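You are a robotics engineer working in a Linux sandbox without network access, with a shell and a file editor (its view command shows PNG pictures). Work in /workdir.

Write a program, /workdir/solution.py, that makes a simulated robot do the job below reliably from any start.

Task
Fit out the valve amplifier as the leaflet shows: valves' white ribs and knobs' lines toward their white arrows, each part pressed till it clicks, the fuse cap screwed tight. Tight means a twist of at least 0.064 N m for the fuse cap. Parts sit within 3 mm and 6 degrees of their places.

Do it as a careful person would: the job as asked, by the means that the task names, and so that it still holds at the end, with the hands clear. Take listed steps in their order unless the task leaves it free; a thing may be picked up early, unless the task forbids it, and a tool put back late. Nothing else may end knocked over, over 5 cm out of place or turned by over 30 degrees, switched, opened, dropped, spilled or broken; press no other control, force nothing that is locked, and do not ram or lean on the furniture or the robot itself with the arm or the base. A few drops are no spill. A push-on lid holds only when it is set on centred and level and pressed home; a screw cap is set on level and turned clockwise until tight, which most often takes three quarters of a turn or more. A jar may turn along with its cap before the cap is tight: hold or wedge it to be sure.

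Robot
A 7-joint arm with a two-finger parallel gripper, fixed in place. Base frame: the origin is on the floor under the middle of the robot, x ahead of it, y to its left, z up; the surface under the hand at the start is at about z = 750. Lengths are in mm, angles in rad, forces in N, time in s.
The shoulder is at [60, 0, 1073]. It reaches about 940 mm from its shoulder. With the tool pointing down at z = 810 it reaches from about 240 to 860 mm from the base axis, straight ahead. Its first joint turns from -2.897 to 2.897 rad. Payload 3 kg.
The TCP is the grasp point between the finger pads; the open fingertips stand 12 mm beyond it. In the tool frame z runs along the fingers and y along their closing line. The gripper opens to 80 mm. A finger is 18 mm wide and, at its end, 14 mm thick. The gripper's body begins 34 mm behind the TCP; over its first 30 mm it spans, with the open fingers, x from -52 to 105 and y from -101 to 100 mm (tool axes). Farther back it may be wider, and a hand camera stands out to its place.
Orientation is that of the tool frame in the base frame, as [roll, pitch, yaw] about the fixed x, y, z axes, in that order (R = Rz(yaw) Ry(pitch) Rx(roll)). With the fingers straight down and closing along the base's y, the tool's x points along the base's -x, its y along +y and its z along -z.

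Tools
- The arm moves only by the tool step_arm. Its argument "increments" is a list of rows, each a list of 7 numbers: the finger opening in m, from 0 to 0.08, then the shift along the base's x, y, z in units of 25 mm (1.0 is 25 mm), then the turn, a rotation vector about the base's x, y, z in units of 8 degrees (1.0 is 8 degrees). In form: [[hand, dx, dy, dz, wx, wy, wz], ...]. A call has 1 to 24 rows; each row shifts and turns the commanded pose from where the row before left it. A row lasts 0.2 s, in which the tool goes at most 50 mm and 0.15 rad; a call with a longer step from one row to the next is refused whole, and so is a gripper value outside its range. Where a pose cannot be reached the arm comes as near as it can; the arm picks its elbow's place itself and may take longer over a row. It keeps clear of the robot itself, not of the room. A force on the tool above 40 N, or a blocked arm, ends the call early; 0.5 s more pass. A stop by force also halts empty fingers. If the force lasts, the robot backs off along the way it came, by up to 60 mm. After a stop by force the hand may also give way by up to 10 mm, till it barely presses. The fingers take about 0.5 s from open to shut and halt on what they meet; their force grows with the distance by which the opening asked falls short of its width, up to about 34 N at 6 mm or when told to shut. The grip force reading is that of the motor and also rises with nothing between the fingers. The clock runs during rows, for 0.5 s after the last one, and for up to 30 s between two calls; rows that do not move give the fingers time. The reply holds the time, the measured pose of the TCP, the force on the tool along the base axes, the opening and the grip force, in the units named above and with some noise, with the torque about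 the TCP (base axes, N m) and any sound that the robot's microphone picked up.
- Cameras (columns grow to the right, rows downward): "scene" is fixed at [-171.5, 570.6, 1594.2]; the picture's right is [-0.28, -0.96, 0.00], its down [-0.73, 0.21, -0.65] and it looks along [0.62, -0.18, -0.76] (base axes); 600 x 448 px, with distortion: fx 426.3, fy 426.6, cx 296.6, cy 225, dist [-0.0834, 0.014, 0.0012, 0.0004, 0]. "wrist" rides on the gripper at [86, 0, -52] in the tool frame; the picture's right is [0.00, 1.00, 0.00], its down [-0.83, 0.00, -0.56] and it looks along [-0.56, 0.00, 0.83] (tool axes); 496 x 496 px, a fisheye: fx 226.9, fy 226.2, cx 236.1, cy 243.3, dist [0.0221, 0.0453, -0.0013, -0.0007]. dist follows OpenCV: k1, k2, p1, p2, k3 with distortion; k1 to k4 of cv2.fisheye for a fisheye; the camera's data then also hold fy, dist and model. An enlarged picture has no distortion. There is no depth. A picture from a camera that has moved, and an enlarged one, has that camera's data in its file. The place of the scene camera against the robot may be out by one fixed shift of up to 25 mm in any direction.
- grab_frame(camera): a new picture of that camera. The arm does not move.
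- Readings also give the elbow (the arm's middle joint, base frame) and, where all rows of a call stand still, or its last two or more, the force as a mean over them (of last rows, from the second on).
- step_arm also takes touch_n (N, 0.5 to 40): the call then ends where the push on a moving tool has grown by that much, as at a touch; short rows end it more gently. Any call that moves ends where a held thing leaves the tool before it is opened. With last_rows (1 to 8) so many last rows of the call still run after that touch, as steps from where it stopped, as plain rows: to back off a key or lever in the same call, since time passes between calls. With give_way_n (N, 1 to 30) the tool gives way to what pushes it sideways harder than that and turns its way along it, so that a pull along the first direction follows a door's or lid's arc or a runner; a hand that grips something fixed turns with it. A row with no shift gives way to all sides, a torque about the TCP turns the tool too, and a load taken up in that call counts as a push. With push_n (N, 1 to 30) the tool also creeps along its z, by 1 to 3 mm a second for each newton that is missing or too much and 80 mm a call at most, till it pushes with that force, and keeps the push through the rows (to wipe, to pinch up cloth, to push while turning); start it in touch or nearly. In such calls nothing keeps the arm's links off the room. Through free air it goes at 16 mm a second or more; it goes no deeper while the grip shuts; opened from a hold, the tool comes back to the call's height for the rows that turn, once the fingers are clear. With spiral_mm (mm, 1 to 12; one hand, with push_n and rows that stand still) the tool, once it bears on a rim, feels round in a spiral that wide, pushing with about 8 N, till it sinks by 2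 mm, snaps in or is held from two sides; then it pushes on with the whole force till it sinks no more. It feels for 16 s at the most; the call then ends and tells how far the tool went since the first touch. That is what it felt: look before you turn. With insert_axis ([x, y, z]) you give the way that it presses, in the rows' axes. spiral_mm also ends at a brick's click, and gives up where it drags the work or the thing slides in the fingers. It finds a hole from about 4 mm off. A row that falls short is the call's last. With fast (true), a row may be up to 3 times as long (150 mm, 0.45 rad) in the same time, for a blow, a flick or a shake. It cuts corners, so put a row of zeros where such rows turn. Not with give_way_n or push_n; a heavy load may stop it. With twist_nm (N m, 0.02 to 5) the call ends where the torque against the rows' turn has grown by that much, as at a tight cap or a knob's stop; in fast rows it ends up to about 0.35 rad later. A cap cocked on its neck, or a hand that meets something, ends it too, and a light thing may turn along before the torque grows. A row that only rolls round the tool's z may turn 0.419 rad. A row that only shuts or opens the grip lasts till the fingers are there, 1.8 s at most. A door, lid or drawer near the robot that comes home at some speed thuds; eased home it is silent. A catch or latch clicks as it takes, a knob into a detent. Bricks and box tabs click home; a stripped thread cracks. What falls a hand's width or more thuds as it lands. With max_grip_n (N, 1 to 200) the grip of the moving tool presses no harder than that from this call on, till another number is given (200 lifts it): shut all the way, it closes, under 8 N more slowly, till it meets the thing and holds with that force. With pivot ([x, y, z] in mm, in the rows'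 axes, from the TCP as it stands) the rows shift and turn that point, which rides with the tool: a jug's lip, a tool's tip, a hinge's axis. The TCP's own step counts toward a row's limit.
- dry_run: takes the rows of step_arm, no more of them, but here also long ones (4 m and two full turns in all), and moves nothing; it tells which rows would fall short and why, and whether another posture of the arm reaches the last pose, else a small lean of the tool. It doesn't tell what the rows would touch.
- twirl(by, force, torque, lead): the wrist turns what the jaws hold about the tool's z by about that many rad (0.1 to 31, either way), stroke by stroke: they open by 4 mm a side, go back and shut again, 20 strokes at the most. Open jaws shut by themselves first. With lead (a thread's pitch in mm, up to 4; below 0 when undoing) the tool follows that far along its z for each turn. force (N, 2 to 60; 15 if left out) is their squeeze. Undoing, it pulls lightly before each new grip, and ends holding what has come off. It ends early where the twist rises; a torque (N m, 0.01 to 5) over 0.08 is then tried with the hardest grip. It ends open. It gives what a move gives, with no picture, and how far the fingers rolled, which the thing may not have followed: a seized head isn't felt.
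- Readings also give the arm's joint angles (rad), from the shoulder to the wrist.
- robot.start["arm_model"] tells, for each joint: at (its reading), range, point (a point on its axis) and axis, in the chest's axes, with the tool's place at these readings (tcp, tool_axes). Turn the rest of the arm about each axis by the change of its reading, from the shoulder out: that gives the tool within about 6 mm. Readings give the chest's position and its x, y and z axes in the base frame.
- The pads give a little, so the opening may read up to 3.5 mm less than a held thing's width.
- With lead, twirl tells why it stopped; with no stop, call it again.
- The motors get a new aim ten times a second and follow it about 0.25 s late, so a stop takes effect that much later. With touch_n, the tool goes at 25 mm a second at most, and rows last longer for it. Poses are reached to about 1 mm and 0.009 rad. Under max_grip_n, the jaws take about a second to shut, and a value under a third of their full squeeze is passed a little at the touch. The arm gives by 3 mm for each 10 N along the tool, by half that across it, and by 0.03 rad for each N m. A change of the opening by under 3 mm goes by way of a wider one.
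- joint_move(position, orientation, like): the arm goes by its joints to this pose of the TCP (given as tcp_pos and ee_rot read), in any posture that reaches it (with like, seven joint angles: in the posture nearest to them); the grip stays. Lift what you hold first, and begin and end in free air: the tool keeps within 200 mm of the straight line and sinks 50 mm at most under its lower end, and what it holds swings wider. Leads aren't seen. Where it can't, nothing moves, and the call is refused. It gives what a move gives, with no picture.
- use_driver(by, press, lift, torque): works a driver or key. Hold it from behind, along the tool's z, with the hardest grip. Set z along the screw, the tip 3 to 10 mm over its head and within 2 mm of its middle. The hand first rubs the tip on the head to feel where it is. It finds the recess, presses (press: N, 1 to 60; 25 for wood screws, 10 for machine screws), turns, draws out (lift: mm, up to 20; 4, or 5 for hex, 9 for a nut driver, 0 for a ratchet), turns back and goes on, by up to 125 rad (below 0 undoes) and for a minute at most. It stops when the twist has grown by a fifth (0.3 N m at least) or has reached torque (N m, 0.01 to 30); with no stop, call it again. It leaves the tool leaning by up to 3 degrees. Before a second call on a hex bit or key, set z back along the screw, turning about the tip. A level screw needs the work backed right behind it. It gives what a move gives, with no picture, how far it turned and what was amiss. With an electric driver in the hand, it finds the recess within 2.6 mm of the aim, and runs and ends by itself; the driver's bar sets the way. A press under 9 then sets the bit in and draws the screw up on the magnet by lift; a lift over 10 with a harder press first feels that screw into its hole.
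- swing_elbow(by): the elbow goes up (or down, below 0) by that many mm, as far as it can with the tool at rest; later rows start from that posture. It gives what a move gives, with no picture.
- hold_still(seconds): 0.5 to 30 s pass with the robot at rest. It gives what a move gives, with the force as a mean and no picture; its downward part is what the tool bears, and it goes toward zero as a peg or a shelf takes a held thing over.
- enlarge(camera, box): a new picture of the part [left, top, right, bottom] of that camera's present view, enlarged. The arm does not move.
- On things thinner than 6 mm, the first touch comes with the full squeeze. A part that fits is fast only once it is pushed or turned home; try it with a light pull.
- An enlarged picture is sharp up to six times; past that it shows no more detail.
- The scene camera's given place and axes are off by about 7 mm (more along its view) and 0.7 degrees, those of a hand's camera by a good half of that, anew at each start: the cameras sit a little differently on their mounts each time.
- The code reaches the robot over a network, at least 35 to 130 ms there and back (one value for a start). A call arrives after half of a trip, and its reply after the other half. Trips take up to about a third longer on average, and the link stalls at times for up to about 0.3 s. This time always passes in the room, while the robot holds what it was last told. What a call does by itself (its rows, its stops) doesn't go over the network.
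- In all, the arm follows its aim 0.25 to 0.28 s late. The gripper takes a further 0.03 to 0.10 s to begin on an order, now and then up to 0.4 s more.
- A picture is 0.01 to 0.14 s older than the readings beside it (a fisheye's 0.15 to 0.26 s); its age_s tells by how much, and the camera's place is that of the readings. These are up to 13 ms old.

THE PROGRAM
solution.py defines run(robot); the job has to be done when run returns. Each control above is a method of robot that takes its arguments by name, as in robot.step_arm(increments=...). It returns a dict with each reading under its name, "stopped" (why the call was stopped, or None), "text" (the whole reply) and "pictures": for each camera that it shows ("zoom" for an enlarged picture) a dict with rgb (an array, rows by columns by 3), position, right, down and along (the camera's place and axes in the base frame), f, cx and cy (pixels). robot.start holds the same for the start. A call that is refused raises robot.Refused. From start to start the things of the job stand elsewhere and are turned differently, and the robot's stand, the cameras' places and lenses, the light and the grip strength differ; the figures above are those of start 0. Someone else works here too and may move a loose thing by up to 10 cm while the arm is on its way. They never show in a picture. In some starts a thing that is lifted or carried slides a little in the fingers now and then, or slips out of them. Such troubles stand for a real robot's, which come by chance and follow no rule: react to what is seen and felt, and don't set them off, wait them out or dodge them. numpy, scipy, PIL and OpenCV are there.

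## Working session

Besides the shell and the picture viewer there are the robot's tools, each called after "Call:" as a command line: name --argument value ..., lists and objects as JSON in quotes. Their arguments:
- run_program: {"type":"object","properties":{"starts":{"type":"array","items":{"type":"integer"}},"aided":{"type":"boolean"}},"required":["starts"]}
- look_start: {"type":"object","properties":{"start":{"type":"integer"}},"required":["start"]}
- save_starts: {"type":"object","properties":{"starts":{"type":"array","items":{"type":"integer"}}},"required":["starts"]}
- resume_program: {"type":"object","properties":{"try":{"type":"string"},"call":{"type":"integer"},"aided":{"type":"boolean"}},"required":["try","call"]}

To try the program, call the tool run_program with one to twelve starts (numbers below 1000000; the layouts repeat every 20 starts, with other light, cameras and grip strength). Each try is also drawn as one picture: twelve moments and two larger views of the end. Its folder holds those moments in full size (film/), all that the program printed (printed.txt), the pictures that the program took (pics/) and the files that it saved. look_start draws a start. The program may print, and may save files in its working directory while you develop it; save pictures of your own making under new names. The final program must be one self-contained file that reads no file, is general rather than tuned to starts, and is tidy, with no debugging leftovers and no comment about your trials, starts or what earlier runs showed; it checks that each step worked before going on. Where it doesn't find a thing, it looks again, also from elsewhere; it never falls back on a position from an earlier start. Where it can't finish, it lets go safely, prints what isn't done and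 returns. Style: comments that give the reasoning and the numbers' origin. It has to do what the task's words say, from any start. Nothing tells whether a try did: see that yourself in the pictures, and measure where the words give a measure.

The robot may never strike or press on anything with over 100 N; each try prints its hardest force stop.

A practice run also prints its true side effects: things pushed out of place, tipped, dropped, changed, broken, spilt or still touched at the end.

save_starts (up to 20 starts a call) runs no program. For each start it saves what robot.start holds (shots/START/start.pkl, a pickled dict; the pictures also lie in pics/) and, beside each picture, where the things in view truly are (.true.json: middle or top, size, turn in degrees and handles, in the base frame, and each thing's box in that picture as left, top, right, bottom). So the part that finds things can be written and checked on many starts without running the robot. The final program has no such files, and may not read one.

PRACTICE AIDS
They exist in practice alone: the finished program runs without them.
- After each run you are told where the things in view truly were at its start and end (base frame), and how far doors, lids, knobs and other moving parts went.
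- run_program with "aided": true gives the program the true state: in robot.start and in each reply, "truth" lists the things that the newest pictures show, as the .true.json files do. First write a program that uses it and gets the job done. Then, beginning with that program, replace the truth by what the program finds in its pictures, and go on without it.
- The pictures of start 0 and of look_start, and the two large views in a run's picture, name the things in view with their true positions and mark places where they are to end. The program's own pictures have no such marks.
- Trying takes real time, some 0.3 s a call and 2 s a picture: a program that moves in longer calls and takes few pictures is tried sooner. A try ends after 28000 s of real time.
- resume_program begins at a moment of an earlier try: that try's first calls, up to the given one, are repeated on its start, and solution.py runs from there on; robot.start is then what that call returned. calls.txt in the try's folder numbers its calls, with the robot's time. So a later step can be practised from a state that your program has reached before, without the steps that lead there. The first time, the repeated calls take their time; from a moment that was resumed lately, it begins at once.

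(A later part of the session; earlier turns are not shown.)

```bash
cd /workdir && cat src/i_bench.py
```

```text
# ---------------------------------------------------------------- knowing the bench

# Where to look for parts, as (u, v, height) in the chassis frame, turn and slant of the view.
# The first looks go to the two sides of the chassis, where there is room to lay parts out.
# The rest go all round.
FIRST_LOOKS = [((-290, -110, 10), 0, 18), ((310, -35, 60), 0, 25)]
MORE_LOOKS = [(spot, turn, slant) for turn, slant in ((0, 20), (40, 30), (-40, 30))
              for spot in ((-290, -110, 10), (310, -35, 60), (0, -200, 10), (-290, 90, 10), (290, -220, 10))]
# Where a dropped valve may lie, and its height there: beside the chassis, in front, on the deck, behind.
FALL_SPOTS = [(310, -35, 28), (110, -150, 18), (60, -10, 72), (300, 130, 18), (400, -130, 18),
              (60, 160, 18), (-120, -150, 18), (-100, -10, 72), (-290, -110, 20)]
TALLEST = RECTIFIER.stands + RECTIFIER.height


class Bench:
    """What is known about the things on the table, and the looks that find it out."""

    def __init__(self, robot):
        self.arm = Arm(robot)
        self.chassis = self.leaflet = None
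        self.white = None     # how the white sockets look in this light
        self.loose = []       # parts seen on the table
        self.fitted = []      # parts on the chassis, in its frame
        self.stands = []      # points of the fuse's stand, once the fuse is out of it
        self.held = None      # the part in the fingers, in tool axes

    @property
    def heading(self):
        """The heading at which the camera is in front of the chassis and looks at it."""
        return self.chassis.yaw + 90

    @property
    def wanted(self):
        """The kinds of the parts that are still to be fitted."""
        return [kind for kind, _ in STEPS[len(self.fitted):]]

    def fixtures(self):
        """Points of all that stays where it is."""
        own = [chassis_points(), *[part.at(round_points(part.kind.outline)) for part in self.fitted]]
        return np.vstack([self.chassis.world(np.vstack(own)), self.leaflet.world(leaflet_points())])

    def obstacles(self, without=None):
        rest = [part for part in self.loose if not (without and part.overlaps(without))]
        return np.vstack([self.fixtures(), *self.stands, *[part.at(round_points(part.kind.outline)) for part in rest]])

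    # ---- moving about

    def check_hold(self):
        if self.held and self.arm.opening < 0.7 * self.held.kind.width:
            name, self.held = self.held.kind.name, None
            raise Trouble(f"the {name} has left the fingers")

    def go(self, *goals, **how):
        """A move that should meet nothing."""
        why = self.arm.move(*goals, **how)
        self.check_hold()
        if why:
            raise Trouble(f"a move was {why}")

    def travel(self, goal):
        """Go to goal above everything known, and above any part that may have been overlooked."""
        arm = self.arm
        hanging = max(12.0, np.linalg.norm(self.held.foot) if self.held else 0.0)
        floor = self.chassis.origin[2] + TALLEST + 12 + hanging
        self.go(*route(arm.aim, goal, floor, self.obstacles(), max(arm.jaws, arm.opening), self.held,
                       -toward(self.heading)), rest=1)
        arm.settle()
        self.check_hold()

    def soar(self, goal):
        """Go to goal while nothing is known yet, no lower than the leaflet's top allows."""
        start = self.arm.aim
        height = max(start[2], goal[2], TABLE_Z + 330)
        self.go(np.r_[start[:2], height, start[3:]], np.r_[goal[:2], height, goal[3:]], goal, rest=2)

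    def look_from(self, point, distance, turn, slant, tilt=0.0):
        """Bring the camera there (see looking_at); False if the hand has no reach or room for it."""
        for lean in (tilt, tilt + 12):     # leaning gains reach; the line of sight stays the same
            pose = looking_at(point, distance, self.heading + turn, lean, slant + lean - tilt)
            if in_reach(pose) and clearance([pose], self.obstacles(), self.arm.jaws) > 20:
                self.travel(pose)
                return True
        return False

    # ---- getting one's bearings

    def outlooks(self):
        """Pairs of pictures in which to search for the chassis: those of the start, then from all round."""
        arm, start = self.arm, self.arm.robot.start
        yield View(start["pictures"]["wrist"], start), View(start["pictures"]["scene"])
        for angle in (0, 50, 100, -50, -100):
            self.soar(pose_at(380 * toward(angle) + (TABLE_Z + 400) * UP, angle))
            yield arm.picture(), arm.picture("scene")

    def find_bearings(self):
        """Find the chassis and the leaflet, and calibrate the hand camera."""
        for views in self.outlooks():
            _, rough = max((spot_chassis(view) for view in views), key=lambda found: found[0])
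            over = None if rough is None else pose_at(rough.world([0, -60, 330]), rough.yaw + 90)
            if over is None or not in_reach(over):
                continue
            for pose in (over, shifted(over, 50 * UP - 70 * toward(over[3]))):
                self.soar(pose)
                overview = self.arm.picture()
                sockets, self.chassis = find_sockets(overview, rough)
                sheet, self.leaflet = find_leaflet([overview], self.chassis)
                # True matches score about 0.7 and 0.5.
                if sockets > 0.5 and sheet > 0.3 and self.calibrate():
                    overview.remount(self.arm.mount)
                    _, self.leaflet = find_leaflet([overview], self.chassis, self.leaflet)
                    return
        raise Trouble("the amplifier and its leaflet are not to be seen")

    def calibrate(self):
        """Fit the chassis and the camera's mount to the pin holes, seen from five sides.

        The mount is off by some 4 mm and 0.4 degrees, and the parts need about 1 mm.
        """
        arm, sightings = self.arm, []
        row = SOCKETS[[0, -1]] + [[-25, 0, 0], [25, 0, 0]]
        for distance, turn, slant, tilt in ((280, 0, 25, 0), (220, 75, 30, 0), (210, 10, 34, 15),
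                                            (230, -10, 20, -15), (220, -75, 30, 0)):
            if self.look_from(self.chassis.world(SOCKETS[2]), distance, turn, slant, tilt):
                view = arm.zoom(self.chassis.world(row))
                holes = pin_holes(view, self.chassis, SOCKETS, 12)
                if len(holes) >= 16:
                    sightings.append((view, holes))
                    self.chassis, _, _ = fit_chassis(sightings[:1], self.chassis, arm.mount, PLACE_ONLY)
        if len(sightings) < 4:
            return False
        chassis, mount, miss = fit_chassis(sightings, self.chassis, arm.mount, WITH_HEIGHT)
        # The views tell the table's height only to 3 mm, so the given one stands unless it is plainly off.
        if abs(chassis.origin[2] - self.chassis.origin[2]) < 5:
            chassis, mount, miss = fit_chassis(sightings, self.chassis, arm.mount, WITH_MOUNT)
        if miss > 0.3:    # a sound fit misses by less than 0.1
            return False
        self.chassis, arm.mount = chassis, mount
        tops = chassis.world((SOCKETS[:, None] + 12.5 * toward(np.arange(0, 360, 10))).reshape(-1, 3))
        self.white = np.median(np.vstack([view.sample(tops[view.shows(tops)]) for view, _ in sightings]), 0)
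        return True

    def follow_chassis(self, place):
        """Check by the empty sockets near a place that the chassis has stayed put, and follow it if not."""
        near = SOCKETS[np.argsort(np.linalg.norm(SOCKETS[:, :2] - place[:2], axis=1))[:3]]
        view = self.arm.zoom(self.chassis.world(np.vstack([near + [20, 20, 0], near - [20, 20, 0]])))
        holes = pin_holes(view, self.chassis, SOCKETS, 12)
        if len(holes) >= 16:     # two sockets, for the turn
            seen, _, miss = fit_chassis([(view, holes)], self.chassis, self.arm.mount, PLACE_ONLY)
            spot = [*place[:2], SOCKET_TOP]
            # One view is good to 2.5 mm, the calibration to less than 1.
            if miss < 0.3 and np.linalg.norm(seen.world(spot) - self.chassis.world(spot)) > 3.0:
                self.chassis = seen

    # ---- finding parts

    def note_parts(self, spot, half):
        """Take a picture of the table within half of spot and note the parts in it. Returns both.

        A note that isn't confirmed stays: its part may just be hidden, and the hand must spare it.
        """
        view = self.arm.zoom(spot + corners([(-0.75 * half, -0.75 * half, 0), (0.75 * half, 0.75 * half, 0)]))
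        kinds = []
        for kind in dict.fromkeys(self.wanted):
            gaps = [np.linalg.norm((part.foot - spot)[:2]) for part in self.loose if part.kind is kind]
            # A kind that is all accounted for elsewhere could only give false hits here.
            if len(gaps) < self.wanted.count(kind) or min(gaps) < half + 100:
                kinds.append(kind)
        seen = find_parts(view, kinds, np.r_[spot[:2], self.chassis.origin[2]], half, self.white, self.fixtures())
        for index, part in enumerate(seen):
            before = [old for old in self.loose if old.kind is part.kind and old.overlaps(part)]
            # Until its mark has been read, take a part to stand as it will on the chassis.
            part.turn = before[0].turn if before else spin(self.chassis.yaw + (part.kind.mark or 0.0))
            seen[index] = with_mark(view, part) or part
            self.loose = [old for old in self.loose if old not in before] + [seen[index]]
        return seen

    def survey(self, looks, until=None):
        """Take these looks, or as many as it takes to see a part of the kind until."""
        for spot, turn, slant in looks:
            if any(part.kind is until for part in self.loose):
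                return
            if self.look_from(self.chassis.world(spot), 300, turn, slant):
                self.note_parts(self.chassis.world(spot), 150)

    def take_stock(self):
        """Note the loose parts. The tall ones hide one another, and the hand would meet one that
        was overlooked, so they are seen from two more sides, and from others while any is missing."""
        self.survey(FIRST_LOOKS)
        for number, (turn, slant) in enumerate(((45, 15), (-40, 15), (60, 28), (-60, 28), (90, 15))):
            tall = [part for part in self.loose if part.kind.height > TALL]
            missing = Counter(kind for kind in self.wanted if kind.height > TALL) - Counter(p.kind for p in tall)
            if not tall or (number > 1 and not missing):
                return
            spot = np.mean([part.middle for part in tall], 0) + 20 * toward(self.heading)   # they hide what is behind
            if self.look_from(spot, 260, turn, slant):
                self.note_parts(spot, 150)

    def confirm(self, part, turn):
        """Look at a noted part from nearer by. Returns it as seen now, or None if it is gone."""
        # Ribs and colours show from the side; the thin fuse's place shows best from above.
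        slants = (12, 30) if part.kind is FUSE else (30, 12)
        for side, slant in (*product([turn], slants), (turn + 40, 25), (turn - 40, 25)):
            if self.look_from(part.middle, 220, side, slant):
                seen = [new for new in self.note_parts(part.middle, 110) if new.kind is part.kind]
                again = next((new for new in seen if new.overlaps(part)), None)
                if again or len(seen) >= self.wanted.count(part.kind):    # or all of its kind are elsewhere
                    break
        else:
            again = None
        if part in self.loose:
            self.loose.remove(part)
        return again

    def find_mark(self, part):
        """The standing part with its mark read, from all round if need be."""
        for turn in (0, 120, -120, 60, -60, 150):
            if self.look_from(part.middle, 200, turn, 30):
                view = self.arm.zoom(part.box(10))
                rate, seen = match(view, part, self.white, reach=3)
                marked = with_mark(view, seen) if rate > 0.15 else None
                if marked:
                    return replace(part, turn=marked.turn)
        raise Trouble(f"the mark of the {part.kind.name} does not show")

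    # ---- finding a valve that has fallen over

    def look_down(self, spot, distance, half):
        """A picture of all within half of spot, from as nearly above as the arm reaches, or None."""
        if any(self.look_from(spot, distance, turn, slant) for slant in (8, 25) for turn in (0, -40, 40)):
            return self.arm.zoom(spot + corners([(-0.75 * half, -0.75 * half, 0), (0.75 * half, 0.75 * half, 0)]))
        return None

    def see_tray(self):
        for u, v, _ in FALL_SPOTS:
            spot = self.chassis.world([u, v, 0])
            view = self.look_down(spot, 320, 170)
            score, tray = find_tray(view, spot, self.chassis.yaw) if view else (0.0, None)
            if score > 0.45:    # it scores 0.5 to 0.8, other things less than 0.4
                return tray
        raise Trouble("the valves' tray is not to be seen")

    def measure_lying(self, guess):
        """The valve that lies about there, measured from above and from its side, or None."""
        above = self.look_down(guess.middle, 220, 80)
        again = lying_valves(above, guess.kind, guess.middle, 70, self.white) if above else []
        if not again:
            return None
        middle, square = again[0].middle, bearing(again[0].turn[:, 2]) + 90 - self.heading
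        turns = [turn for off in (0, 35, -35) for turn in sorted(wrap(square + off + np.array([0, 180])), key=abs)]
        looks = (turn for turn in turns if self.look_from(middle, 230, turn, 30, 12))
        for _ in islice(looks, 3):    # something may stand in the line of sight
            score, part = fit_lying(above, self.arm.zoom(middle + corners([[-50] * 3, [50] * 3])), again[0])
            if score > 0.27:    # a valve scores 0.3 to 0.45, clutter up to 0.22
                return part
        return None

    def find_lying(self, kind):
        # The transformers and the leaflet's drawings look much like valves.
        tall = self.fixtures()
        tall = tall[tall[:, 2] > self.chassis.origin[2] + 100]
        for spot in self.chassis.world(FALL_SPOTS):
            view = self.look_down(spot, 300, 150)
            guesses = lying_valves(view, kind, spot, 150, self.white) if view else []
            for guess in [guess for guess in guesses if off_sight_line(view, guess.middle, tall).min() > 10][:2]:
                part = self.measure_lying(guess)
                if part:
                    return part
        raise Trouble(f"no {kind.name} is to be seen")
```

```bash
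cd /workdir && cat src/j_job.py
```

```text
# ---------------------------------------------------------------- the job

ATTEMPTS = 6    # at each part


class Job(Bench):
    """Takes the parts one by one, fits them and checks each."""

    def __init__(self, robot):
        super().__init__(robot)
        self.taken = None     # the last part picked up, as it stood
        self.balked = []      # the headings at which the hand met something on its way down to this part
        self.misled = False   # a part seemed to be on its seat but could not be taken from there

    def seat(self, kind, place):
        """Where the foot of a part of this kind belongs, and its turn (None: any)."""
        return self.chassis.world([*place[:2], kind.sits]), None if kind.mark is None else self.chassis.yaw + kind.mark

    # ---- taking a part

    def plan(self, part, place):
        """Cost and pose of the best grasp that leaves room for the hand at the seat too."""
        foot, yaw = self.seat(part.kind, place)
        points = self.obstacles(without=part)
        # The camera should face a valve's rib, and look along a knob's line.
        heading = self.heading if yaw is None else bearing(part.turn[:, 0]) - part.kind.mark + 90
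        return best_grasp(part, points, heading,
                          lambda held: best_placing(held, foot, yaw, points, self.heading)[0], self.balked)

    def locate(self, kind, place, turn):
        """The loose part of this kind that is best to get at, freshly seen."""
        if not self.loose:
            self.take_stock()
        for _ in range(8):
            self.survey(MORE_LOOKS, until=kind)
            parts = [part for part in self.loose if part.kind is kind]
            if not parts and kind in VALVES:
                return self.stand_up(kind)
            if not parts:
                break
            part = self.confirm(min(parts, key=lambda part: self.plan(part, place)[0]), turn)
            if part:
                return part
        raise Trouble(f"no {kind.name} is to be seen")

    def hover(self, part, place):
        """Bring the open fingers 16 mm over the part. Returns the grasp."""
        arm, kind = self.arm, part.kind
        _, grasp = self.plan(part, place)
        if grasp is None:
            self.loose = []     # a stale note may be what is in the way
            raise Trouble(f"the hand has no room to take the {kind.name}")
        over = np.r_[grasp[:2], part.top[2] + 28, grasp[3:]]
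        arm.jaws = kind.width + SPARE
        if np.abs(over - arm.aim).max() > 13:
            self.travel(over)
        return grasp

    def pick(self, part, place):
        arm, kind = self.arm, part.kind
        self.hover(part, place)
        view = arm.zoom(part.box(8))
        rate, seen = match(view, part, self.white, reach=3)
        if rate < 0.2:     # from here a part rates 0.25 to 0.6, and its empty place near 0
            raise Trouble(f"the {kind.name} is no longer where it was")
        seen = with_mark(view, seen) or self.find_mark(seen)
        grasp = self.hover(seen, place)
        arm.unstick()
        over = np.r_[grasp[:2], seen.top[2] + 20, grasp[3:]]
        if arm.move(over, grasp, step=10, rest=1, touch_n=5):
            self.go(over, step=10, rest=1)
            self.balked.append(grasp[3])
            self.loose = []     # something is not where it was noted
            raise Trouble(f"the hand meets something on its way down to the {kind.name}")
        arm.grip(0, kind.squeeze)
        if abs(arm.opening - kind.width) > 3.5:
            closed = arm.opening
            arm.grip(kind.width + SPARE)
            raise Trouble(f"the fingers closed to {closed:.0f} mm on the {kind.name}")
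        self.loose = [other for other in self.loose if not other.overlaps(seen)]
        if kind is FUSE and not self.stands:
            self.stands.append(seen.at(round_points(FUSE_STAND)))
        self.taken, self.held = seen, seen.in_tool(arm.pose)
        self.held.foot[1] = 0.0     # the fingers centre it
        self.go(shifted(arm.aim, 25 * UP), step=9, rest=2)

    # ---- fitting it

    def look_in_hand(self):
        """Follow the held part if it has slid in the fingers."""
        pose = self.arm.pose
        part = self.held.in_room(pose)
        self.held = as_held(self.arm.zoom(part.box(10)), part, axes(pose)).in_tool(pose)

    def home(self, place):
        """The pose in which the held part is home."""
        kind = self.held.kind
        _, pose = best_placing(self.held, *self.seat(kind, place), self.obstacles(), self.heading)
        if pose is None:
            self.put_back()
            raise Trouble(f"the hand has no room to fit the {kind.name}")
        return pose

    def lower(self, goal):
        """Lower the held part to goal, and feel for the opening if it stands on a rim."""
        arm, last = self.arm, np.inf
        while arm.move(goal, step=4, rest=1, touch_n=5):
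            if arm.pose[2] > last - 1:     # stopped twice at one height
                arm.follow([], rest=2, push_n=9, spiral_mm=4, insert_axis=[0, 0, -1])
                break
            last = arm.pose[2]
        self.check_hold()

    def insert(self, place):
        """Bring the held part to its seat and into it, short of the click. Returns its home pose."""
        arm, kind = self.arm, self.held.kind
        self.travel(shifted(self.home(place), (kind.entry + 16) * UP))
        self.follow_chassis(place)
        self.look_in_hand()
        goal = self.home(place)
        above = shifted(goal, (kind.entry + 2.5) * UP)
        arm.unstick()
        self.go(above, step=10, rest=1, touch_n=8)
        arm.trim(above, self.held.foot)
        arm.sounds = ""
        # Parts click within the last 3 mm. A touch stop draws the tool back, which would undo that.
        self.lower(shifted(goal, 3.5 * UP))
        gap = arm.pose[2] - goal[2]
        if gap > min(kind.entry - 4, 12) and not arm.clicked:
            raise Trouble(f"the {kind.name} stops {gap:.0f} mm above its seat")
        goal[2] += max(gap - 5.5, 0)      # it may have slid down in the fingers
        return goal

    def push(self, goal, force):
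        """Push the held part down to goal and on with about that force."""
        arm = self.arm
        self.go(np.r_[arm.aim[:2], goal[2] - arm.GIVE * force, arm.aim[3:]], step=4, rest=3)
        missing = force - arm.force[2]
        if missing > 0.35 * force:
            self.go(shifted(arm.aim, -arm.GIVE * missing * UP), step=4, rest=3)

    def press(self, goal):
        """Press the held part home; the clicks come at about 10 N."""
        for force in (15, 24):
            self.push(goal, force)
            if self.arm.clicked:
                return
        raise Trouble(f"the {self.held.kind.name} does not click")

    def screw(self, goal):
        """Screw the held cap tight, in strokes as long as the hand has room for."""
        arm = self.arm
        self.push(goal, 4)
        middle, first = np.r_[self.chassis.world([*HOLDER, 0])[:2], arm.pose[2] - 1], arm.aim[3]
        headings, points = first + np.arange(-150, 151, 5.0), self.obstacles()
        runs, _ = ndimage.label([heading == first or rating(np.r_[middle - 3 * UP, heading, 0, 0], points,
                                                            CAP.width + SPARE) < 15 for heading in headings])
        room = headings[runs == runs[headings == first]]
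        low, high = room[0], min(room[-1], room[0] + 150)
        turned, stops = 0.0, 0
        for _ in range(40):
            start = arm.pose[3]
            # A light push starts the thread. 0.16 N m is 2.5 times the twist asked for and stands
            # clear of the 0.05 that side forces add to the reading.
            stopped = arm.move(np.r_[arm.aim[:3], low, arm.aim[4:]], step=10, turn=20, rest=2, twist_nm=0.16,
                               **({"push_n": 4} if turned < 120 else {}))
            self.check_hold()
            turned += start - arm.pose[3]
            stops = stops + 1 if stopped else 0
            if stops == 3 and turned > 270:
                return
            if stops == 3:
                self.go(np.r_[arm.aim[:3], high, arm.aim[4:]], turn=20, rest=1)
                raise Trouble(f"the fuse cap jams after {turned:.0f} degrees")
            if arm.pose[3] < low + 30:
                back = np.r_[middle - min(turned / 360, 3.0) * UP, high, 0, 0]    # 3 turns of 1 mm
                arm.grip(CAP.width + SPARE)
                self.go(np.r_[back[:3], arm.aim[3:]], back, turn=20, rest=1)
                arm.trim(back, within=1.0)
                arm.grip(0, 28)
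        raise Trouble("the fuse cap does not get tight")

    def let_go(self):
        """Open the fingers and rise until their tips are 12 mm over the part."""
        arm, part = self.arm, self.held.in_room(self.arm.pose)
        if arm.force[2] > 5:
            # Ease off first, or the hand would spring down; 3 N stay, so as never to pull.
            arm.move(shifted(arm.aim, arm.GIVE * (arm.force[2] - 3) * UP), step=5, rest=2)
        arm.grip(max(part.kind.width, arm.opening) + SPARE)
        self.held = None
        self.go(np.r_[arm.aim[:2], max(part.top[2] + 24, arm.aim[2] + 15), arm.aim[3:]], step=20, rest=2)

    def set_down(self, pose):
        """Put the held part down with the tool at this pose, and note it if it stands."""
        arm, part = self.arm, self.held.in_room(pose)
        self.travel(shifted(pose, 22 * UP))
        arm.trim(shifted(pose, 22 * UP), self.held.foot)
        if part.upright and part.kind in VALVES:
            self.lower(shifted(pose, 4 * UP))
            if arm.pose[2] > pose[2] + 9:     # its pins are 14 long
                raise Trouble(f"the {part.kind.name} does not go into its hole")
        arm.move(np.r_[arm.aim[:2], pose[2:]], step=4, rest=1, touch_n=4)
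        self.let_go()
        if part.upright:
            self.loose.append(part)

    def put_back(self):
        self.set_down(self.held.pose_to_put(self.taken.foot, self.taken.turn))

    # ---- standing up a valve that has slipped out and fallen over

    def take_across(self, valve, grasp):
        arm, over = self.arm, shifted(grasp, -35 * valve.turn[:, 0])
        arm.jaws = WIDE
        self.travel(over)
        arm.trim(over, within=1.0)
        if arm.move(grasp, step=6, rest=1, touch_n=4):
            self.go(over, step=10, rest=1)
            raise Trouble(f"the hand meets something on its way down to the lying {valve.kind.name}")
        arm.grip(0, valve.kind.squeeze)
        if not 22 < arm.opening < 34:     # glass, or base and rib
            arm.grip(WIDE)
            self.go(over, step=10, rest=1)
            raise Trouble(f"the fingers miss the lying {valve.kind.name}")
        self.taken, self.held = valve, valve.in_tool(arm.pose)
        self.held.foot[1] = 0.0
        self.go(over, step=9, rest=2)

    def make_room(self, valve):
        """Stand the nearest shield on the table in front of the chassis."""
        gaps = {part: np.linalg.norm((part.foot - valve.middle)[:2]) for part in self.loose if part.kind is SHIELD}
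        spots = [spot for spot in self.chassis.world([[u, -130, 0] for u in (-20, -90, 50)])
                 if all(np.linalg.norm((spot - other.middle)[:2]) > 60 for other in self.loose)
                 and np.linalg.norm((spot - valve.middle)[:2]) > 140]
        if not spots or min(gaps.values(), default=np.inf) > 140:    # the hand is 200 wide
            raise Trouble(f"the {valve.kind.name} lies where the hand has no room to take it")
        self.pick(min(gaps, key=gaps.get), SOCKETS[3])
        _, pose = best_placing(self.held, spots[0], None, self.obstacles(), self.heading)
        self.put_back() if pose is None else self.set_down(pose)

    def stand_up(self, kind):
        """Find a lying valve of this kind and stand it in the tray. Returns it as it stands."""
        tray, valve = self.see_tray(), self.find_lying(kind)
        for _ in range(5):     # up to two shields, a detour and the standing up, and one to spare
            move = plan_standing_up(valve, tray, self.obstacles(), self.heading)
            if move is None:
                self.make_room(valve)
                continue
            valve, grasp, pose = move
            self.take_across(valve, grasp)
            # Make up for where the fingers really closed.
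            goal = valve.in_tool(grasp).in_room(pose)
            self.set_down(self.held.pose_to_put(goal.foot, goal.turn))
            if goal.upright:
                self.loose[-1] = self.find_mark(goal)
                return self.loose[-1]
            valve = self.measure_lying(goal) or self.find_lying(kind)
        raise Trouble(f"the {kind.name} could not be stood up")

    # ---- checking, and trying again

    def on_seat(self, kind, place):
        """Yields the part as it is seen on this seat: from where the hand is, then from three sides."""
        foot, yaw = self.seat(kind, place)
        part = Part(kind, foot, spin(yaw or 0.0), kind.sinks)
        for turn in (None, 0, 35, -35):
            if turn is None or self.look_from(part.middle, 200, turn, 40):
                seen = as_seated(self.arm.zoom(part.box(14)), part)
                if seen:
                    yield seen

    def check_seat(self, kind, place):
        """See that the part sits right. One view may mislead, so a fault has to show in most of them."""
        foot, yaw = self.seat(kind, place)
        errors, fault = [], "is not to be seen on its seat"
        for part in self.on_seat(kind, place):
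            # The cap sinks by 3.7 mm as it is screwed on.
            errors.append([part.foot[2] - foot[2] + (3.7 if kind is CAP else 0.0),
                           0.0 if yaw is None else wrap(bearing(part.turn[:, 0]) - yaw)])
            rise, turn = np.median(errors, 0)
            if rise > 4.0:    # pictures tell the height to about 2 mm; the click or the twist told the rest
                fault = f"stands {rise:.0f} mm too high"
            elif abs(turn) > 4.5:    # 6 are allowed; lines read to 0.5 and ribs to 1.3
                fault = f"points {abs(turn):.0f} degrees off its arrow"
            else:
                return
        raise Trouble(f"the {kind.name} {fault}")

    def attempt(self, kind, place, number):
        """One attempt at a step; it takes up whatever state the one before has left."""
        arm = self.arm
        if self.held:
            self.go(shifted(arm.aim, 20 * UP), step=5, rest=1)    # gently out of the seat
            # A new grasp may mend what a new look did not; a part taken for a rescue can't be fitted here.
            if number % 2 == 0 or self.held.kind is not kind or not self.taken.upright:
                self.put_back()
        if not self.held:
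            if number:
                self.go(shifted(arm.aim, 20 * UP), rest=1)
            # A part that was let go or lost may be on its seat, and must come off that first.
            astray = next(self.on_seat(kind, place), None) if self.taken and not self.misled else None
            self.misled = astray is not None
            self.pick(astray or self.locate(kind, place, (0, 0, 35, -35)[number % 4]), place)
            self.misled = False
        goal = self.insert(place)
        if kind is CAP:
            self.screw(goal)
        elif kind is not FUSE:    # it has no catch: it drops the last 3 mm, and the cap holds it
            self.press(goal)
        self.let_go()
        self.check_seat(kind, place)

    def fit(self, kind, place):
        self.taken, self.balked = None, []
        for number in range(ATTEMPTS):
            try:
                self.attempt(kind, place, number)
            except (Trouble, self.arm.robot.Refused) as trouble:
                print(f"{kind.name}, attempt {number + 1}: {trouble}")
            else:
                self.fitted.append(Part(kind, np.r_[place[:2], kind.sits], spin(kind.mark or 0.0)))
                return
        raise Trouble(f"the {kind.name} could not be fitted")

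    def work(self):
        self.find_bearings()
        for kind, place in STEPS:
            self.fit(kind, place)

    def withdraw(self):
        """Leave the work with an empty hand, well above it."""
        if self.held:
            self.put_back()
        aim = self.arm.aim
        self.go(np.r_[aim[:2], max(aim[2], TABLE_Z + 260), aim[3:]], rest=1)


def run(robot):
    job = Job(robot)
    for work in (job.work, job.withdraw):
        try:
            work()
        except Exception as trouble:    # whatever it was, the hand must still let go and get clear
            print(f"Stopped: {trouble}")
    left = [kind.name for kind in job.wanted]
    print("Not fitted: " + ", ".join(left) if left else "All parts are fitted, and the fuse cap is tight.")
```

```bash
cd /workdir && cat src/d_chassis.py src/f_kinds.py src/g_plan.py
```

```text
# ---------------------------------------------------------------- the chassis

# Its frame lies on the table under its middle, u to the right and v to the back as seen from
# the front. The measures come from calibrated close pictures and from touching.
TABLE_Z = 750.0          # as given; the calibration checks it
DECK = 53.5
SOCKET_TOP = 69.5
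SOCKETS = np.array([[u, -4.0, SOCKET_TOP] for u in (-128, -64, 0, 64, 128)])
PIN_HOLES = 8.73 * toward(22.5 + 45.0 * np.arange(8))     # eight dark dots in each white socket
HOLDER, PILOT = (-136.0, -61.0), (-88.0, -61.0)
SHAFTS = [(u, -61.0) for u in (-34.0, 20.0, 74.0, 128.0)]
CUPS = [(-34.0, 54.0), (34.0, 54.0)]
TRANSFORMERS = [((-154, 34), (-80, 80)), ((89, 34), (150, 80))]


def turned_match(image, seen, draw, yaws, scale):
    """Correlate a drawing, turned to each yaw, with a top view. Returns score, pixel, yaw.

    draw(points) gives the drawing's value and weight at points of its own frame.
    """
    reach = np.arange(-204.0, 204.1, scale)
    seen = seen.astype(np.float32)
    image = np.where(seen > 0, image - np.median(image[seen > 0]), 0).astype(np.float32)
    best = (-1.0, None, None)
    for yaw in yaws:
        value, weight = (a.astype(np.float32) for a in draw(grid(reach, reach) @ spin(yaw)))

        def total(picture, kernel):
            return cv2.filter2D(picture, -1, kernel, borderType=cv2.BORDER_CONSTANT)

        count = np.maximum(total(seen, weight), 1.0)
        mean_i, mean_t = total(image, weight) / count, total(seen, weight * value) / count
        spread_i = np.maximum(total(image ** 2, weight) / count - mean_i ** 2, 0) + 0.01
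        spread_t = np.maximum(total(seen, weight * value ** 2) / count - mean_t ** 2, 0) + 0.01
        score = (total(image, weight * value) / count - mean_i * mean_t) / np.sqrt(spread_i * spread_t)
        score *= np.sqrt(count / weight.sum())     # a half-hidden match counts for less
        pixel = np.unravel_index(score.argmax(), score.shape)
        if score[pixel] > best[0]:
            best = (float(score[pixel]), pixel, yaw)
    return best


def draw_deck(points):
    u, v = np.abs(points[..., 0]), np.abs(points[..., 1])
    return (u < 160) & (v < 85), (u < 180) & (v < 105)


def draw_fittings(points):
    def near(places, radius):
        return np.any([np.linalg.norm(points[..., :2] - p[:2], axis=-1) < radius for p in places], 0)
    value = near(SOCKETS, 16) - 0.4 * near(np.array(CUPS), 19)
    return value, near(SOCKETS, 27) | near(np.array(CUPS), 30) | near(-np.array(CUPS), 30)


def spot_chassis(view):
    """Score and rough frame of the one large blue rectangle within the arm's reach."""
    points = grid(np.arange(-400.0, 1000, 6), np.arange(-1000.0, 1000, 6), TABLE_Z + DECK)
    seen = view.shows(points) & (np.linalg.norm(points - view.centre, axis=-1) < 1500)
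    if seen.sum() < 1000:
        return 0.0, None
    # The deck is 0.3 to 0.45 bluer than the whitest things in view, grey metal about 0.1.
    light = lightness(view.rgb)
    blue = blueness(cv2.GaussianBlur(view.rgb, (0, 0), 1.0))
    blue -= np.median(blue[light > np.percentile(light, 97)])
    blue = view.sample(points, np.clip((blue - 0.15) / 0.2, 0, 1))
    score, pixel, yaw = turned_match(blue, seen, draw_deck, range(0, 180, 10), 6.0)
    origin = points[pixel] - DECK * UP
    return score, Frame(origin, yaw if toward(yaw + 90) @ origin > 0 else yaw - 180)


def find_sockets(view, rough):
    """Score and frame from the row of white sockets; the dark cups tell back from front."""
    span = np.arange(-260.0, 260, 2)
    points = rough.world(grid(span, span, SOCKET_TOP))
    light = view.sample(points, cv2.GaussianBlur(lightness(view.rgb), (0, 0), 0.8))
    yaws = np.r_[np.arange(-20, 21, 2), np.arange(160, 201, 2)]
    score, pixel, yaw = turned_match(light, view.shows(points), draw_fittings, yaws, 2.0)
    return score, Frame(points[pixel] - SOCKET_TOP * UP, wrap(rough.yaw + yaw))


def pin_holes(view, chassis, sockets, search):
    """(point in the chassis frame, pixel) of the pin holes seen in these sockets."""
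    scale, found = 0.25, []
    span = np.arange(-13.0, 13.01, scale)
    patch = grid(span, span)
    radius = np.linalg.norm(patch, axis=-1)
    dots = np.min(np.linalg.norm(patch[:, :, None] - PIN_HOLES, axis=-1), -1) < 1.6
    drawing = ndimage.gaussian_filter(np.where(radius < 4, 0.4, 1.0 - dots), 0.4 / scale).astype(np.float32)
    span = np.arange(-13.0 - search, 13.01 + search, scale)
    for socket in sockets:
        local = socket + grid(span, span)
        points = chassis.world(local)
        if not view.shows(chassis.world(socket)):
            continue
        grey = view.sample(points).mean(-1)
        match = cv2.matchTemplate(grey, drawing, cv2.TM_CCOEFF_NORMED, mask=(radius < 13).astype(np.float32))
        _, score, _, (column, row) = cv2.minMaxLoc(np.nan_to_num(match, posinf=0, neginf=0))
        if score < 0.6:
            continue
        middle = local[row + len(drawing) // 2, column + len(drawing) // 2]
        for hole in PIN_HOLES:
            place = middle + hole
            for _ in range(3):   # the middle of the darkness within 2.9 mm, the gap to the next hole
                inside = np.linalg.norm(local - place, axis=-1) < 2.9
                white, black = np.percentile(grey[inside], 85), grey[inside].min()
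                weight = np.maximum(0.75 * white + 0.25 * black - grey[inside], 0) + 1e-6
                place = weight @ local[inside] / weight.sum()
            if black < 0.75 * white and view.shows(chassis.world(place)):
                found.append((socket + hole, view.project(chassis.world(place))))
    return found


PLACE_ONLY, WITH_MOUNT, WITH_HEIGHT = 3, 9, 10    # how many of x, y, yaw, mount (six) and z are fitted


def fit_chassis(sightings, chassis, mount, free):
    """Fit the chassis frame, and the camera's mount if that is free, to pin holes.

    sightings holds (view, pin holes). Returns frame, mount and the typical miss in mm.
    """
    sightings = [(view, *map(np.array, zip(*holes))) for view, holes in sightings if holes]
    start = np.r_[chassis.origin[:2], chassis.yaw, mount, chassis.origin[2]]

    def unpack(values):
        full = np.r_[values, start[free:]]
        return Frame(full[[0, 1, 9]], full[2]), full[3:9]

    def misses(values):
        frame, mounted = unpack(values)
        out = []
        for view, local, pixels in sightings:
            view.remount(mounted)
            points = frame.world(local)
            mm_per_pixel = (points - view.centre) @ view.axes[2] / view.picture["f"]
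            out.append((view.project(points) - pixels) * mm_per_pixel[:, None])
        return np.concatenate(out).ravel()

    values = least_squares(misses, start[:free], loss="soft_l1", f_scale=0.15, x_scale="jac").x
    return *unpack(values), float(np.median(np.abs(misses(values))))


# ---------------------------------------------------------------- the parts

@dataclass(frozen=True, eq=False)
class Kind:
    """A kind of part. All are round; heights count from the foot (a valve's spigot tip).

    Shapes and colours were measured in close pictures, seats by touch.
    """
    name: str
    outline: tuple      # (height, radius) from the foot up: the room that it takes
    rims: tuple         # the same for the circles that show as edges
    patch: tuple        # the same for the two ends of a band of even colour
    colour: tuple       # that colour, see tint
    grips: tuple        # heights for the TCP, the firmest first; the pads reach 12 lower
    width: float        # what the opening reads when it is held
    stands: float       # its foot over the table, on the board or in the tray
    sits: float         # its foot over the table once it is home
    entry: float        # how far above home it first meets its seat
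    mark: float = None  # where its rib or line has to point, in the chassis frame
    sinks: float = -1.0  # up to this height its seat hides it
    squeeze: float = 25.0
    sure: float = 0.26  # the least rating that counts as seen, see match

    @property
    def levels(self):
        """Where its foot may be: a thin foot needs its hole, a wide one can stand on the table too."""
        return (self.stands, 0.0) if self.outline[0][1] > 5 else (self.stands,)

    @property
    def height(self):
        return self.outline[-1][0]

    @property
    def radius(self):
        return max(radius for _, radius in self.outline)


def valve(name, glass, getter, colour, grips, sure=0.26):
    """Valves share a base; they differ in its colour, the glass and the silver getter on top."""
    # Their arrows are in front of the sockets.
    return Kind(name, ((0, 4), (13.9, 4), (14, 15), (32, 15), (32.1, 13), *glass), ((15.2, 14.8), (32, 14.5), *getter),
                ((17, 14.8), (30, 14.8)), colour, grips, width=26.0, stands=6.0, sits=55.7, entry=14.0, mark=-90.0,
                sure=sure)


FUSE = Kind("fuse", ((0, 3.2), (32, 3.2)), ((0.3, 3.1), (5, 3.0), (25.8, 3.1), (31.4, 3.1)),
            ((15, 3), (23, 3)), (-0.3, 0.02, -0.03),
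            (35.5,), width=5.9, stands=6.0, sits=54.0, entry=23.0, sinks=24.0, squeeze=15.0)
JEWEL = Kind("lamp jewel", ((0, 10.4), (10, 10.4), (10.9, 8.8), (16.5, 7.8), (20, 3.5)),
             ((-0.3, 10.4), (10.9, 8.8), (16.5, 7.8), (20, 3.5)), ((15, 8), (19, 4.5)), (-1.55, 1.37, -0.1),
             (14.5, 16.5), width=18.7, stands=6.0, sits=58.4, entry=14.0)
CAP = Kind("fuse cap", ((0, 11.5), (20.8, 11.5), (22, 4)), ((-0.4, 11.4), (20.8, 11.35)),
           ((3, 11.4), (19, 11.4)), (-1.55, 0.14, -0.18),
           (18.0, 21.0), width=22.2, stands=6.0, sits=72.7, entry=13.5, sure=0.42)
KNOB = Kind("pointer knob", ((0, 13), (3, 13), (3.5, 10.6), (19.3, 9.8)), ((1.5, 13), (3.5, 10.6), (19.15, 9.1)),
            ((19.2, 3), (19.2, 7.5)), (0.0, 0.01, -0.05),
            (18.0, 21.0, 24.0), width=19.6, stands=6.0, sits=57.7, entry=12.0, mark=90.0)   # arrows behind
CAPACITOR = Kind("capacitor", ((0, 17), (56.7, 17)), ((0.8, 16.9), (55.15, 17.1), (56.65, 13.55)),
                 ((44, 17), (56.6, 15)), (-0.3, 0.25, -1.45),
                 (46.0, 52.0, 56.0), width=33.5, stands=20.0, sits=54.4, entry=11.0, sinks=12.0)
SHIELD = Kind("valve shield", ((0, 19.8), (77.7, 19.8)), ((-0.5, 19.8), (75.45, 19.8), (77.55, 17.75), (77.6, 8)),
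              ((77.6, 10), (77.6, 16)), (-0.65, 0.07, 0.06),
              (66.0, 73.0, 77.0), width=39.5, stands=20.0, sits=54.3, entry=71.0)
PREAMP = valve("preamp valve", ((61, 13), (69, 6)), ((60.5, 12.8), (66.2, 11.7)),
               (-1.48, 0.14, -0.19), (56.0, 62.0, 65.0))
OUTPUT = valve("output valve", ((82, 13.5), (90, 6)), ((81.2, 13.3), (87, 12.2)),
               (-1.12, 0.36, -0.42), (76.0, 83.0))
RECTIFIER = valve("rectifier valve", ((69, 19), (83, 13.5), (94, 13.5), (102, 6)), ((93.6, 13.4), (98.6, 11.9)),
                  (-1.35, 0.76, -0.24), (95.5,), sure=0.17)   # its bulge blurs edges, but no other base is red
VALVES = (PREAMP, OUTPUT, RECTIFIER)
TALL = 40.0    # valves, shields and capacitors are higher than this, the other parts lower
FUSE_STAND = ((0, 8.9), (11.6, 8.9))    # the black block that the fuse is stuck in

# The leaflet's steps 2 to 8 (step 1 is the bare chassis): what goes where.
STEPS = [(FUSE, HOLDER), (JEWEL, PILOT), (CAP, HOLDER),
         *[(KNOB, shaft) for shaft in SHAFTS],
         *[(CAPACITOR, cup) for cup in CUPS],
         *[(PREAMP, socket) for socket in SOCKETS[3:]],
         *[(SHIELD, socket) for socket in SOCKETS[3:]],
         (RECTIFIER, SOCKETS[0]), *[(OUTPUT, socket) for socket in SOCKETS[1:3]]]


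@dataclass(eq=False)
class Part:
    """A part and its place, in the base frame or, while it is held, in tool axes."""
    kind: Kind
    foot: np.ndarray
    turn: np.ndarray = field(default_factory=lambda: np.eye(3))   # columns: mark, sideways, axis
    sunk: float = -1.0    # up to this height it is hidden in a stand or a seat

    @property
    def middle(self):
        return self.at(self.kind.height / 2 * UP)

    @property
    def top(self):
        return self.at(self.kind.height * UP)

    @property
    def upright(self):
        return self.turn[2, 2] > 0.9

    def overlaps(self, other):
        return np.linalg.norm((self.foot - other.foot)[:2]) < self.kind.radius + other.kind.radius - 3

    def at(self, local):
        return np.asarray(local, float) @ self.turn.T + self.foot

    def moved(self, shift=np.zeros(3), rotation=np.zeros(3)):
        """Shifted, and turned about its middle by a rotation vector."""
        turn = Rotation.from_rotvec(rotation, degrees=True).as_matrix()
        return Part(self.kind, self.middle + shift + turn @ (self.foot - self.middle), turn @ self.turn, self.sunk)

    def box(self, margin):
        reach = self.kind.radius + margin
        return self.at(corners([(-reach, -reach, 0), (reach, reach, self.kind.height)]))

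    def in_tool(self, pose):
        return Part(self.kind, (self.foot - pose[:3]) @ axes(pose), axes(pose).T @ self.turn)

    def in_room(self, pose):
        return Part(self.kind, axes(pose) @ self.foot + pose[:3], axes(pose) @ self.turn)

    def pose_to_put(self, foot, turn):
        """The tool pose that brings this held part to that place."""
        tool = turn @ self.turn.T
        return pose_from(foot - tool @ self.foot, tool)


# ---------------------------------------------------------------- keeping clear

def round_points(outline):
    """Points about 5 mm apart on the side and the top of an upright round thing."""
    heights, radii = np.transpose(outline)
    rings = [(z, np.interp(z, heights, radii)) for z in np.arange(heights[0], heights[-1], 8.0)]
    rings += [*outline, *[(heights[-1], r) for r in np.arange(1.0, radii[-1], 6.0)]]
    return np.vstack([r * toward(np.linspace(0, 360, int(1.3 * r) + 3, endpoint=False)) + z * UP for z, r in rings])


def block_points(low, high, bottom, top):
    """Points on the top and the sides of a level box."""
    xs, ys = (np.linspace(a, b, int((b - a) / 7) + 2) for a, b in zip(low, high))
    lid = grid(xs, ys)
    rim = np.vstack([lid[0], lid[-1], lid[:, 0], lid[:, -1]])
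    return np.vstack([lid.reshape(-1, 3) + top * UP, *[rim + z * UP for z in np.arange(top - 12, bottom, -12)]])


def chassis_points():
    posts = [(HOLDER, ((DECK, 11.5), (67, 11.5), (67.1, 7), (77, 7))),
             (PILOT, ((DECK, 10.6), (57, 10.6), (57.1, 5), (72, 5))),
             *[(shaft, ((DECK, 7), (58, 7), (58.1, 3.2), (70, 3.2))) for shaft in SHAFTS],
             *[(socket, ((DECK, 17), (SOCKET_TOP, 16))) for socket in SOCKETS],
             *[(cup, ((DECK, 21), (65, 21))) for cup in CUPS]]
    return np.vstack([block_points((-160, -85), (160, 85), 0, DECK),
                      *[block_points(low, high, DECK, 111.0) for low, high in TRANSFORMERS],
                      *[round_points(outline) + [*place[:2], 0] for place, outline in posts]])


def leaflet_points():
    across, up = np.linspace(-SHEET_HALF_WIDTH, SHEET_HALF_WIDTH, 43), np.linspace(SHEET_LOW, SHEET_HIGH, 39)
    # Its prop runs from the top edge down to the table some 45 mm farther back.
    prop = on_sheet(across, SHEET_HIGH)[:, None] + np.linspace(0, 1, 20)[:, None] * [0, 45, -265]
    return np.vstack([on_sheet(*np.meshgrid(across, up)), prop[[0, -1]].reshape(-1, 3)])


def clearance(poses, points, opening, held=None):
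    """The least gap (up to 30) between the points and the hand, with its part, at these poses.

    The fingers are placed more exactly than the far ends of the hand, so their gap counts double.
    """
    low, high = np.moveaxis(hand_boxes(opening), 1, 0)
    weight = np.where(np.arange(len(low)) < 4, 1.0, 2.0)
    least = 30.0
    for pose, tool in zip(poses, axes(np.array(poses))):
        local = (points - pose[:3]) @ tool
        local = local[(np.abs(local[:, :2]) < 140).all(1) & (local[:, 2] < 140)]
        close = local[local[:, 2] < 30, None]
        gaps = np.linalg.norm(np.maximum(np.maximum(low - close, close - high), 0), axis=-1) * weight
        least = gaps.min(initial=least)
        if held:
            x, y, z = ((local - held.foot) @ held.turn).T
            gaps = np.hypot(np.maximum(np.hypot(x, y) - held.kind.radius, 0), z - np.clip(z, 0, held.kind.height))
            least = gaps.min(initial=least)
    return float(least)


ROOMY, TIGHT = 9.0, 3.0   # gaps: ample, and the least that the errors of sight and arm allow
SPARE = 11.0              # the open fingers stand this much wider than the part


def rating(pose, points, opening):
    """The cost of working straight down onto this pose: 0 where it is roomy, inf where it can't be."""
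    if not (in_reach(pose) and in_reach(shifted(pose, 110 * UP))):
        return np.inf
    gap = clearance([shifted(pose, rise * UP) for rise in (0, 15, 40)], points, opening)
    return np.inf if gap < TIGHT else 6.0 * max(ROOMY - gap, 0)


def best_placing(held, foot, yaw, points, heading):
    """Cost and pose for putting the held part upright at foot: turned to yaw or, with yaw None,
    so that the hand heads as nearly along heading as there is room."""
    points = points[np.linalg.norm((points - foot)[:, :2], axis=1) > 9]   # not the seat itself
    if yaw is None:
        plain = heading - held.pose_to_put(foot, np.eye(3))[3]
        options = [(0.05 * abs(turn), plain + turn) for turn in sorted(range(-100, 101, 10), key=abs)]
    else:
        options = [(0.0, yaw)]
    best = (np.inf, None)
    for cost, angle in options:
        if cost < best[0]:
            pose = held.pose_to_put(foot, spin(angle))
            best = min(best, (cost + rating(pose, points, held.kind.width + SPARE), pose), key=lambda b: b[0])
    return best


def best_grasp(part, points, heading, onward, balked):
    """Cost and pose of the best grasp from above of an upright part.

    heading is the preferred one, and balked lists those at which the hand has met something;
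    onward(held) is the cost of putting the part down so held.
    A tilt leaves the pads upright and gains reach. A roll tips the part, so it comes last.
    """
    options = [(0.08 * abs(turn) + 0.3 * abs(tilt) + 4.0 * rank + (25 + 2.0 * abs(roll) if roll else 0),
                turn, tilt, roll, height)
               for turn in range(-120, 121, 6) for tilt in (0, 8, 16, 24, -8) for roll in (0, -5, 5, -10, 10, -15, 15)
               for rank, height in enumerate(part.kind.grips)]
    best = (np.inf, None)
    for cost, turn, tilt, roll, height in sorted(options):
        if cost >= best[0]:
            break
        pose = pose_at(part.at(height * UP), heading + turn, tilt, roll)
        cost += rating(pose, points, part.kind.width + SPARE)
        cost += 40 * sum(abs(wrap(pose[3] - other)) < 15 for other in balked)    # more than a tight fit costs
        if cost < best[0]:
            cost += onward(part.in_tool(pose_at(pose[:3], heading + turn, tilt)))
            best = min(best, (cost, pose), key=lambda b: b[0])
    return best


def route(start, goal, floor, points, opening, held, front):
    """Corners of a way that goes up, across and down, at floor or as much higher as leaves 14 mm of room.

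    Where the leaflet is in the way, or the arm too short, it bends toward front.
    """
    def level(pose, height):
        return np.r_[pose[:2], height, pose[3:]]

    lowest = max(start[2], goal[2], floor)
    options = [(rise + bend, rise, bend) for rise in np.arange(0, 1140 - lowest, 10) for bend in (0, 60, 120)]
    for reach, (_, rise, bend) in product((True, False), sorted(options) or [(0, 0, 0)]):
        first, last = level(start, lowest + rise), level(goal, lowest + rise)
        way = [first, shifted(first, bend * front), shifted(last, bend * front), last] if bend else [first, last]
        poses = [first] + [pose for a, b in zip(way, way[1:]) for pose in between(a, b, 15.0, 8.0)]
        if reach and max(map(stretch, poses)) > LONGEST - 5:
            continue
        if all(clearance(poses[k::4], points, opening, held) >= 14 for k in range(min(4, len(poses)))):
            return way + [goal]
    raise Trouble("there is no clear way for the hand")
```

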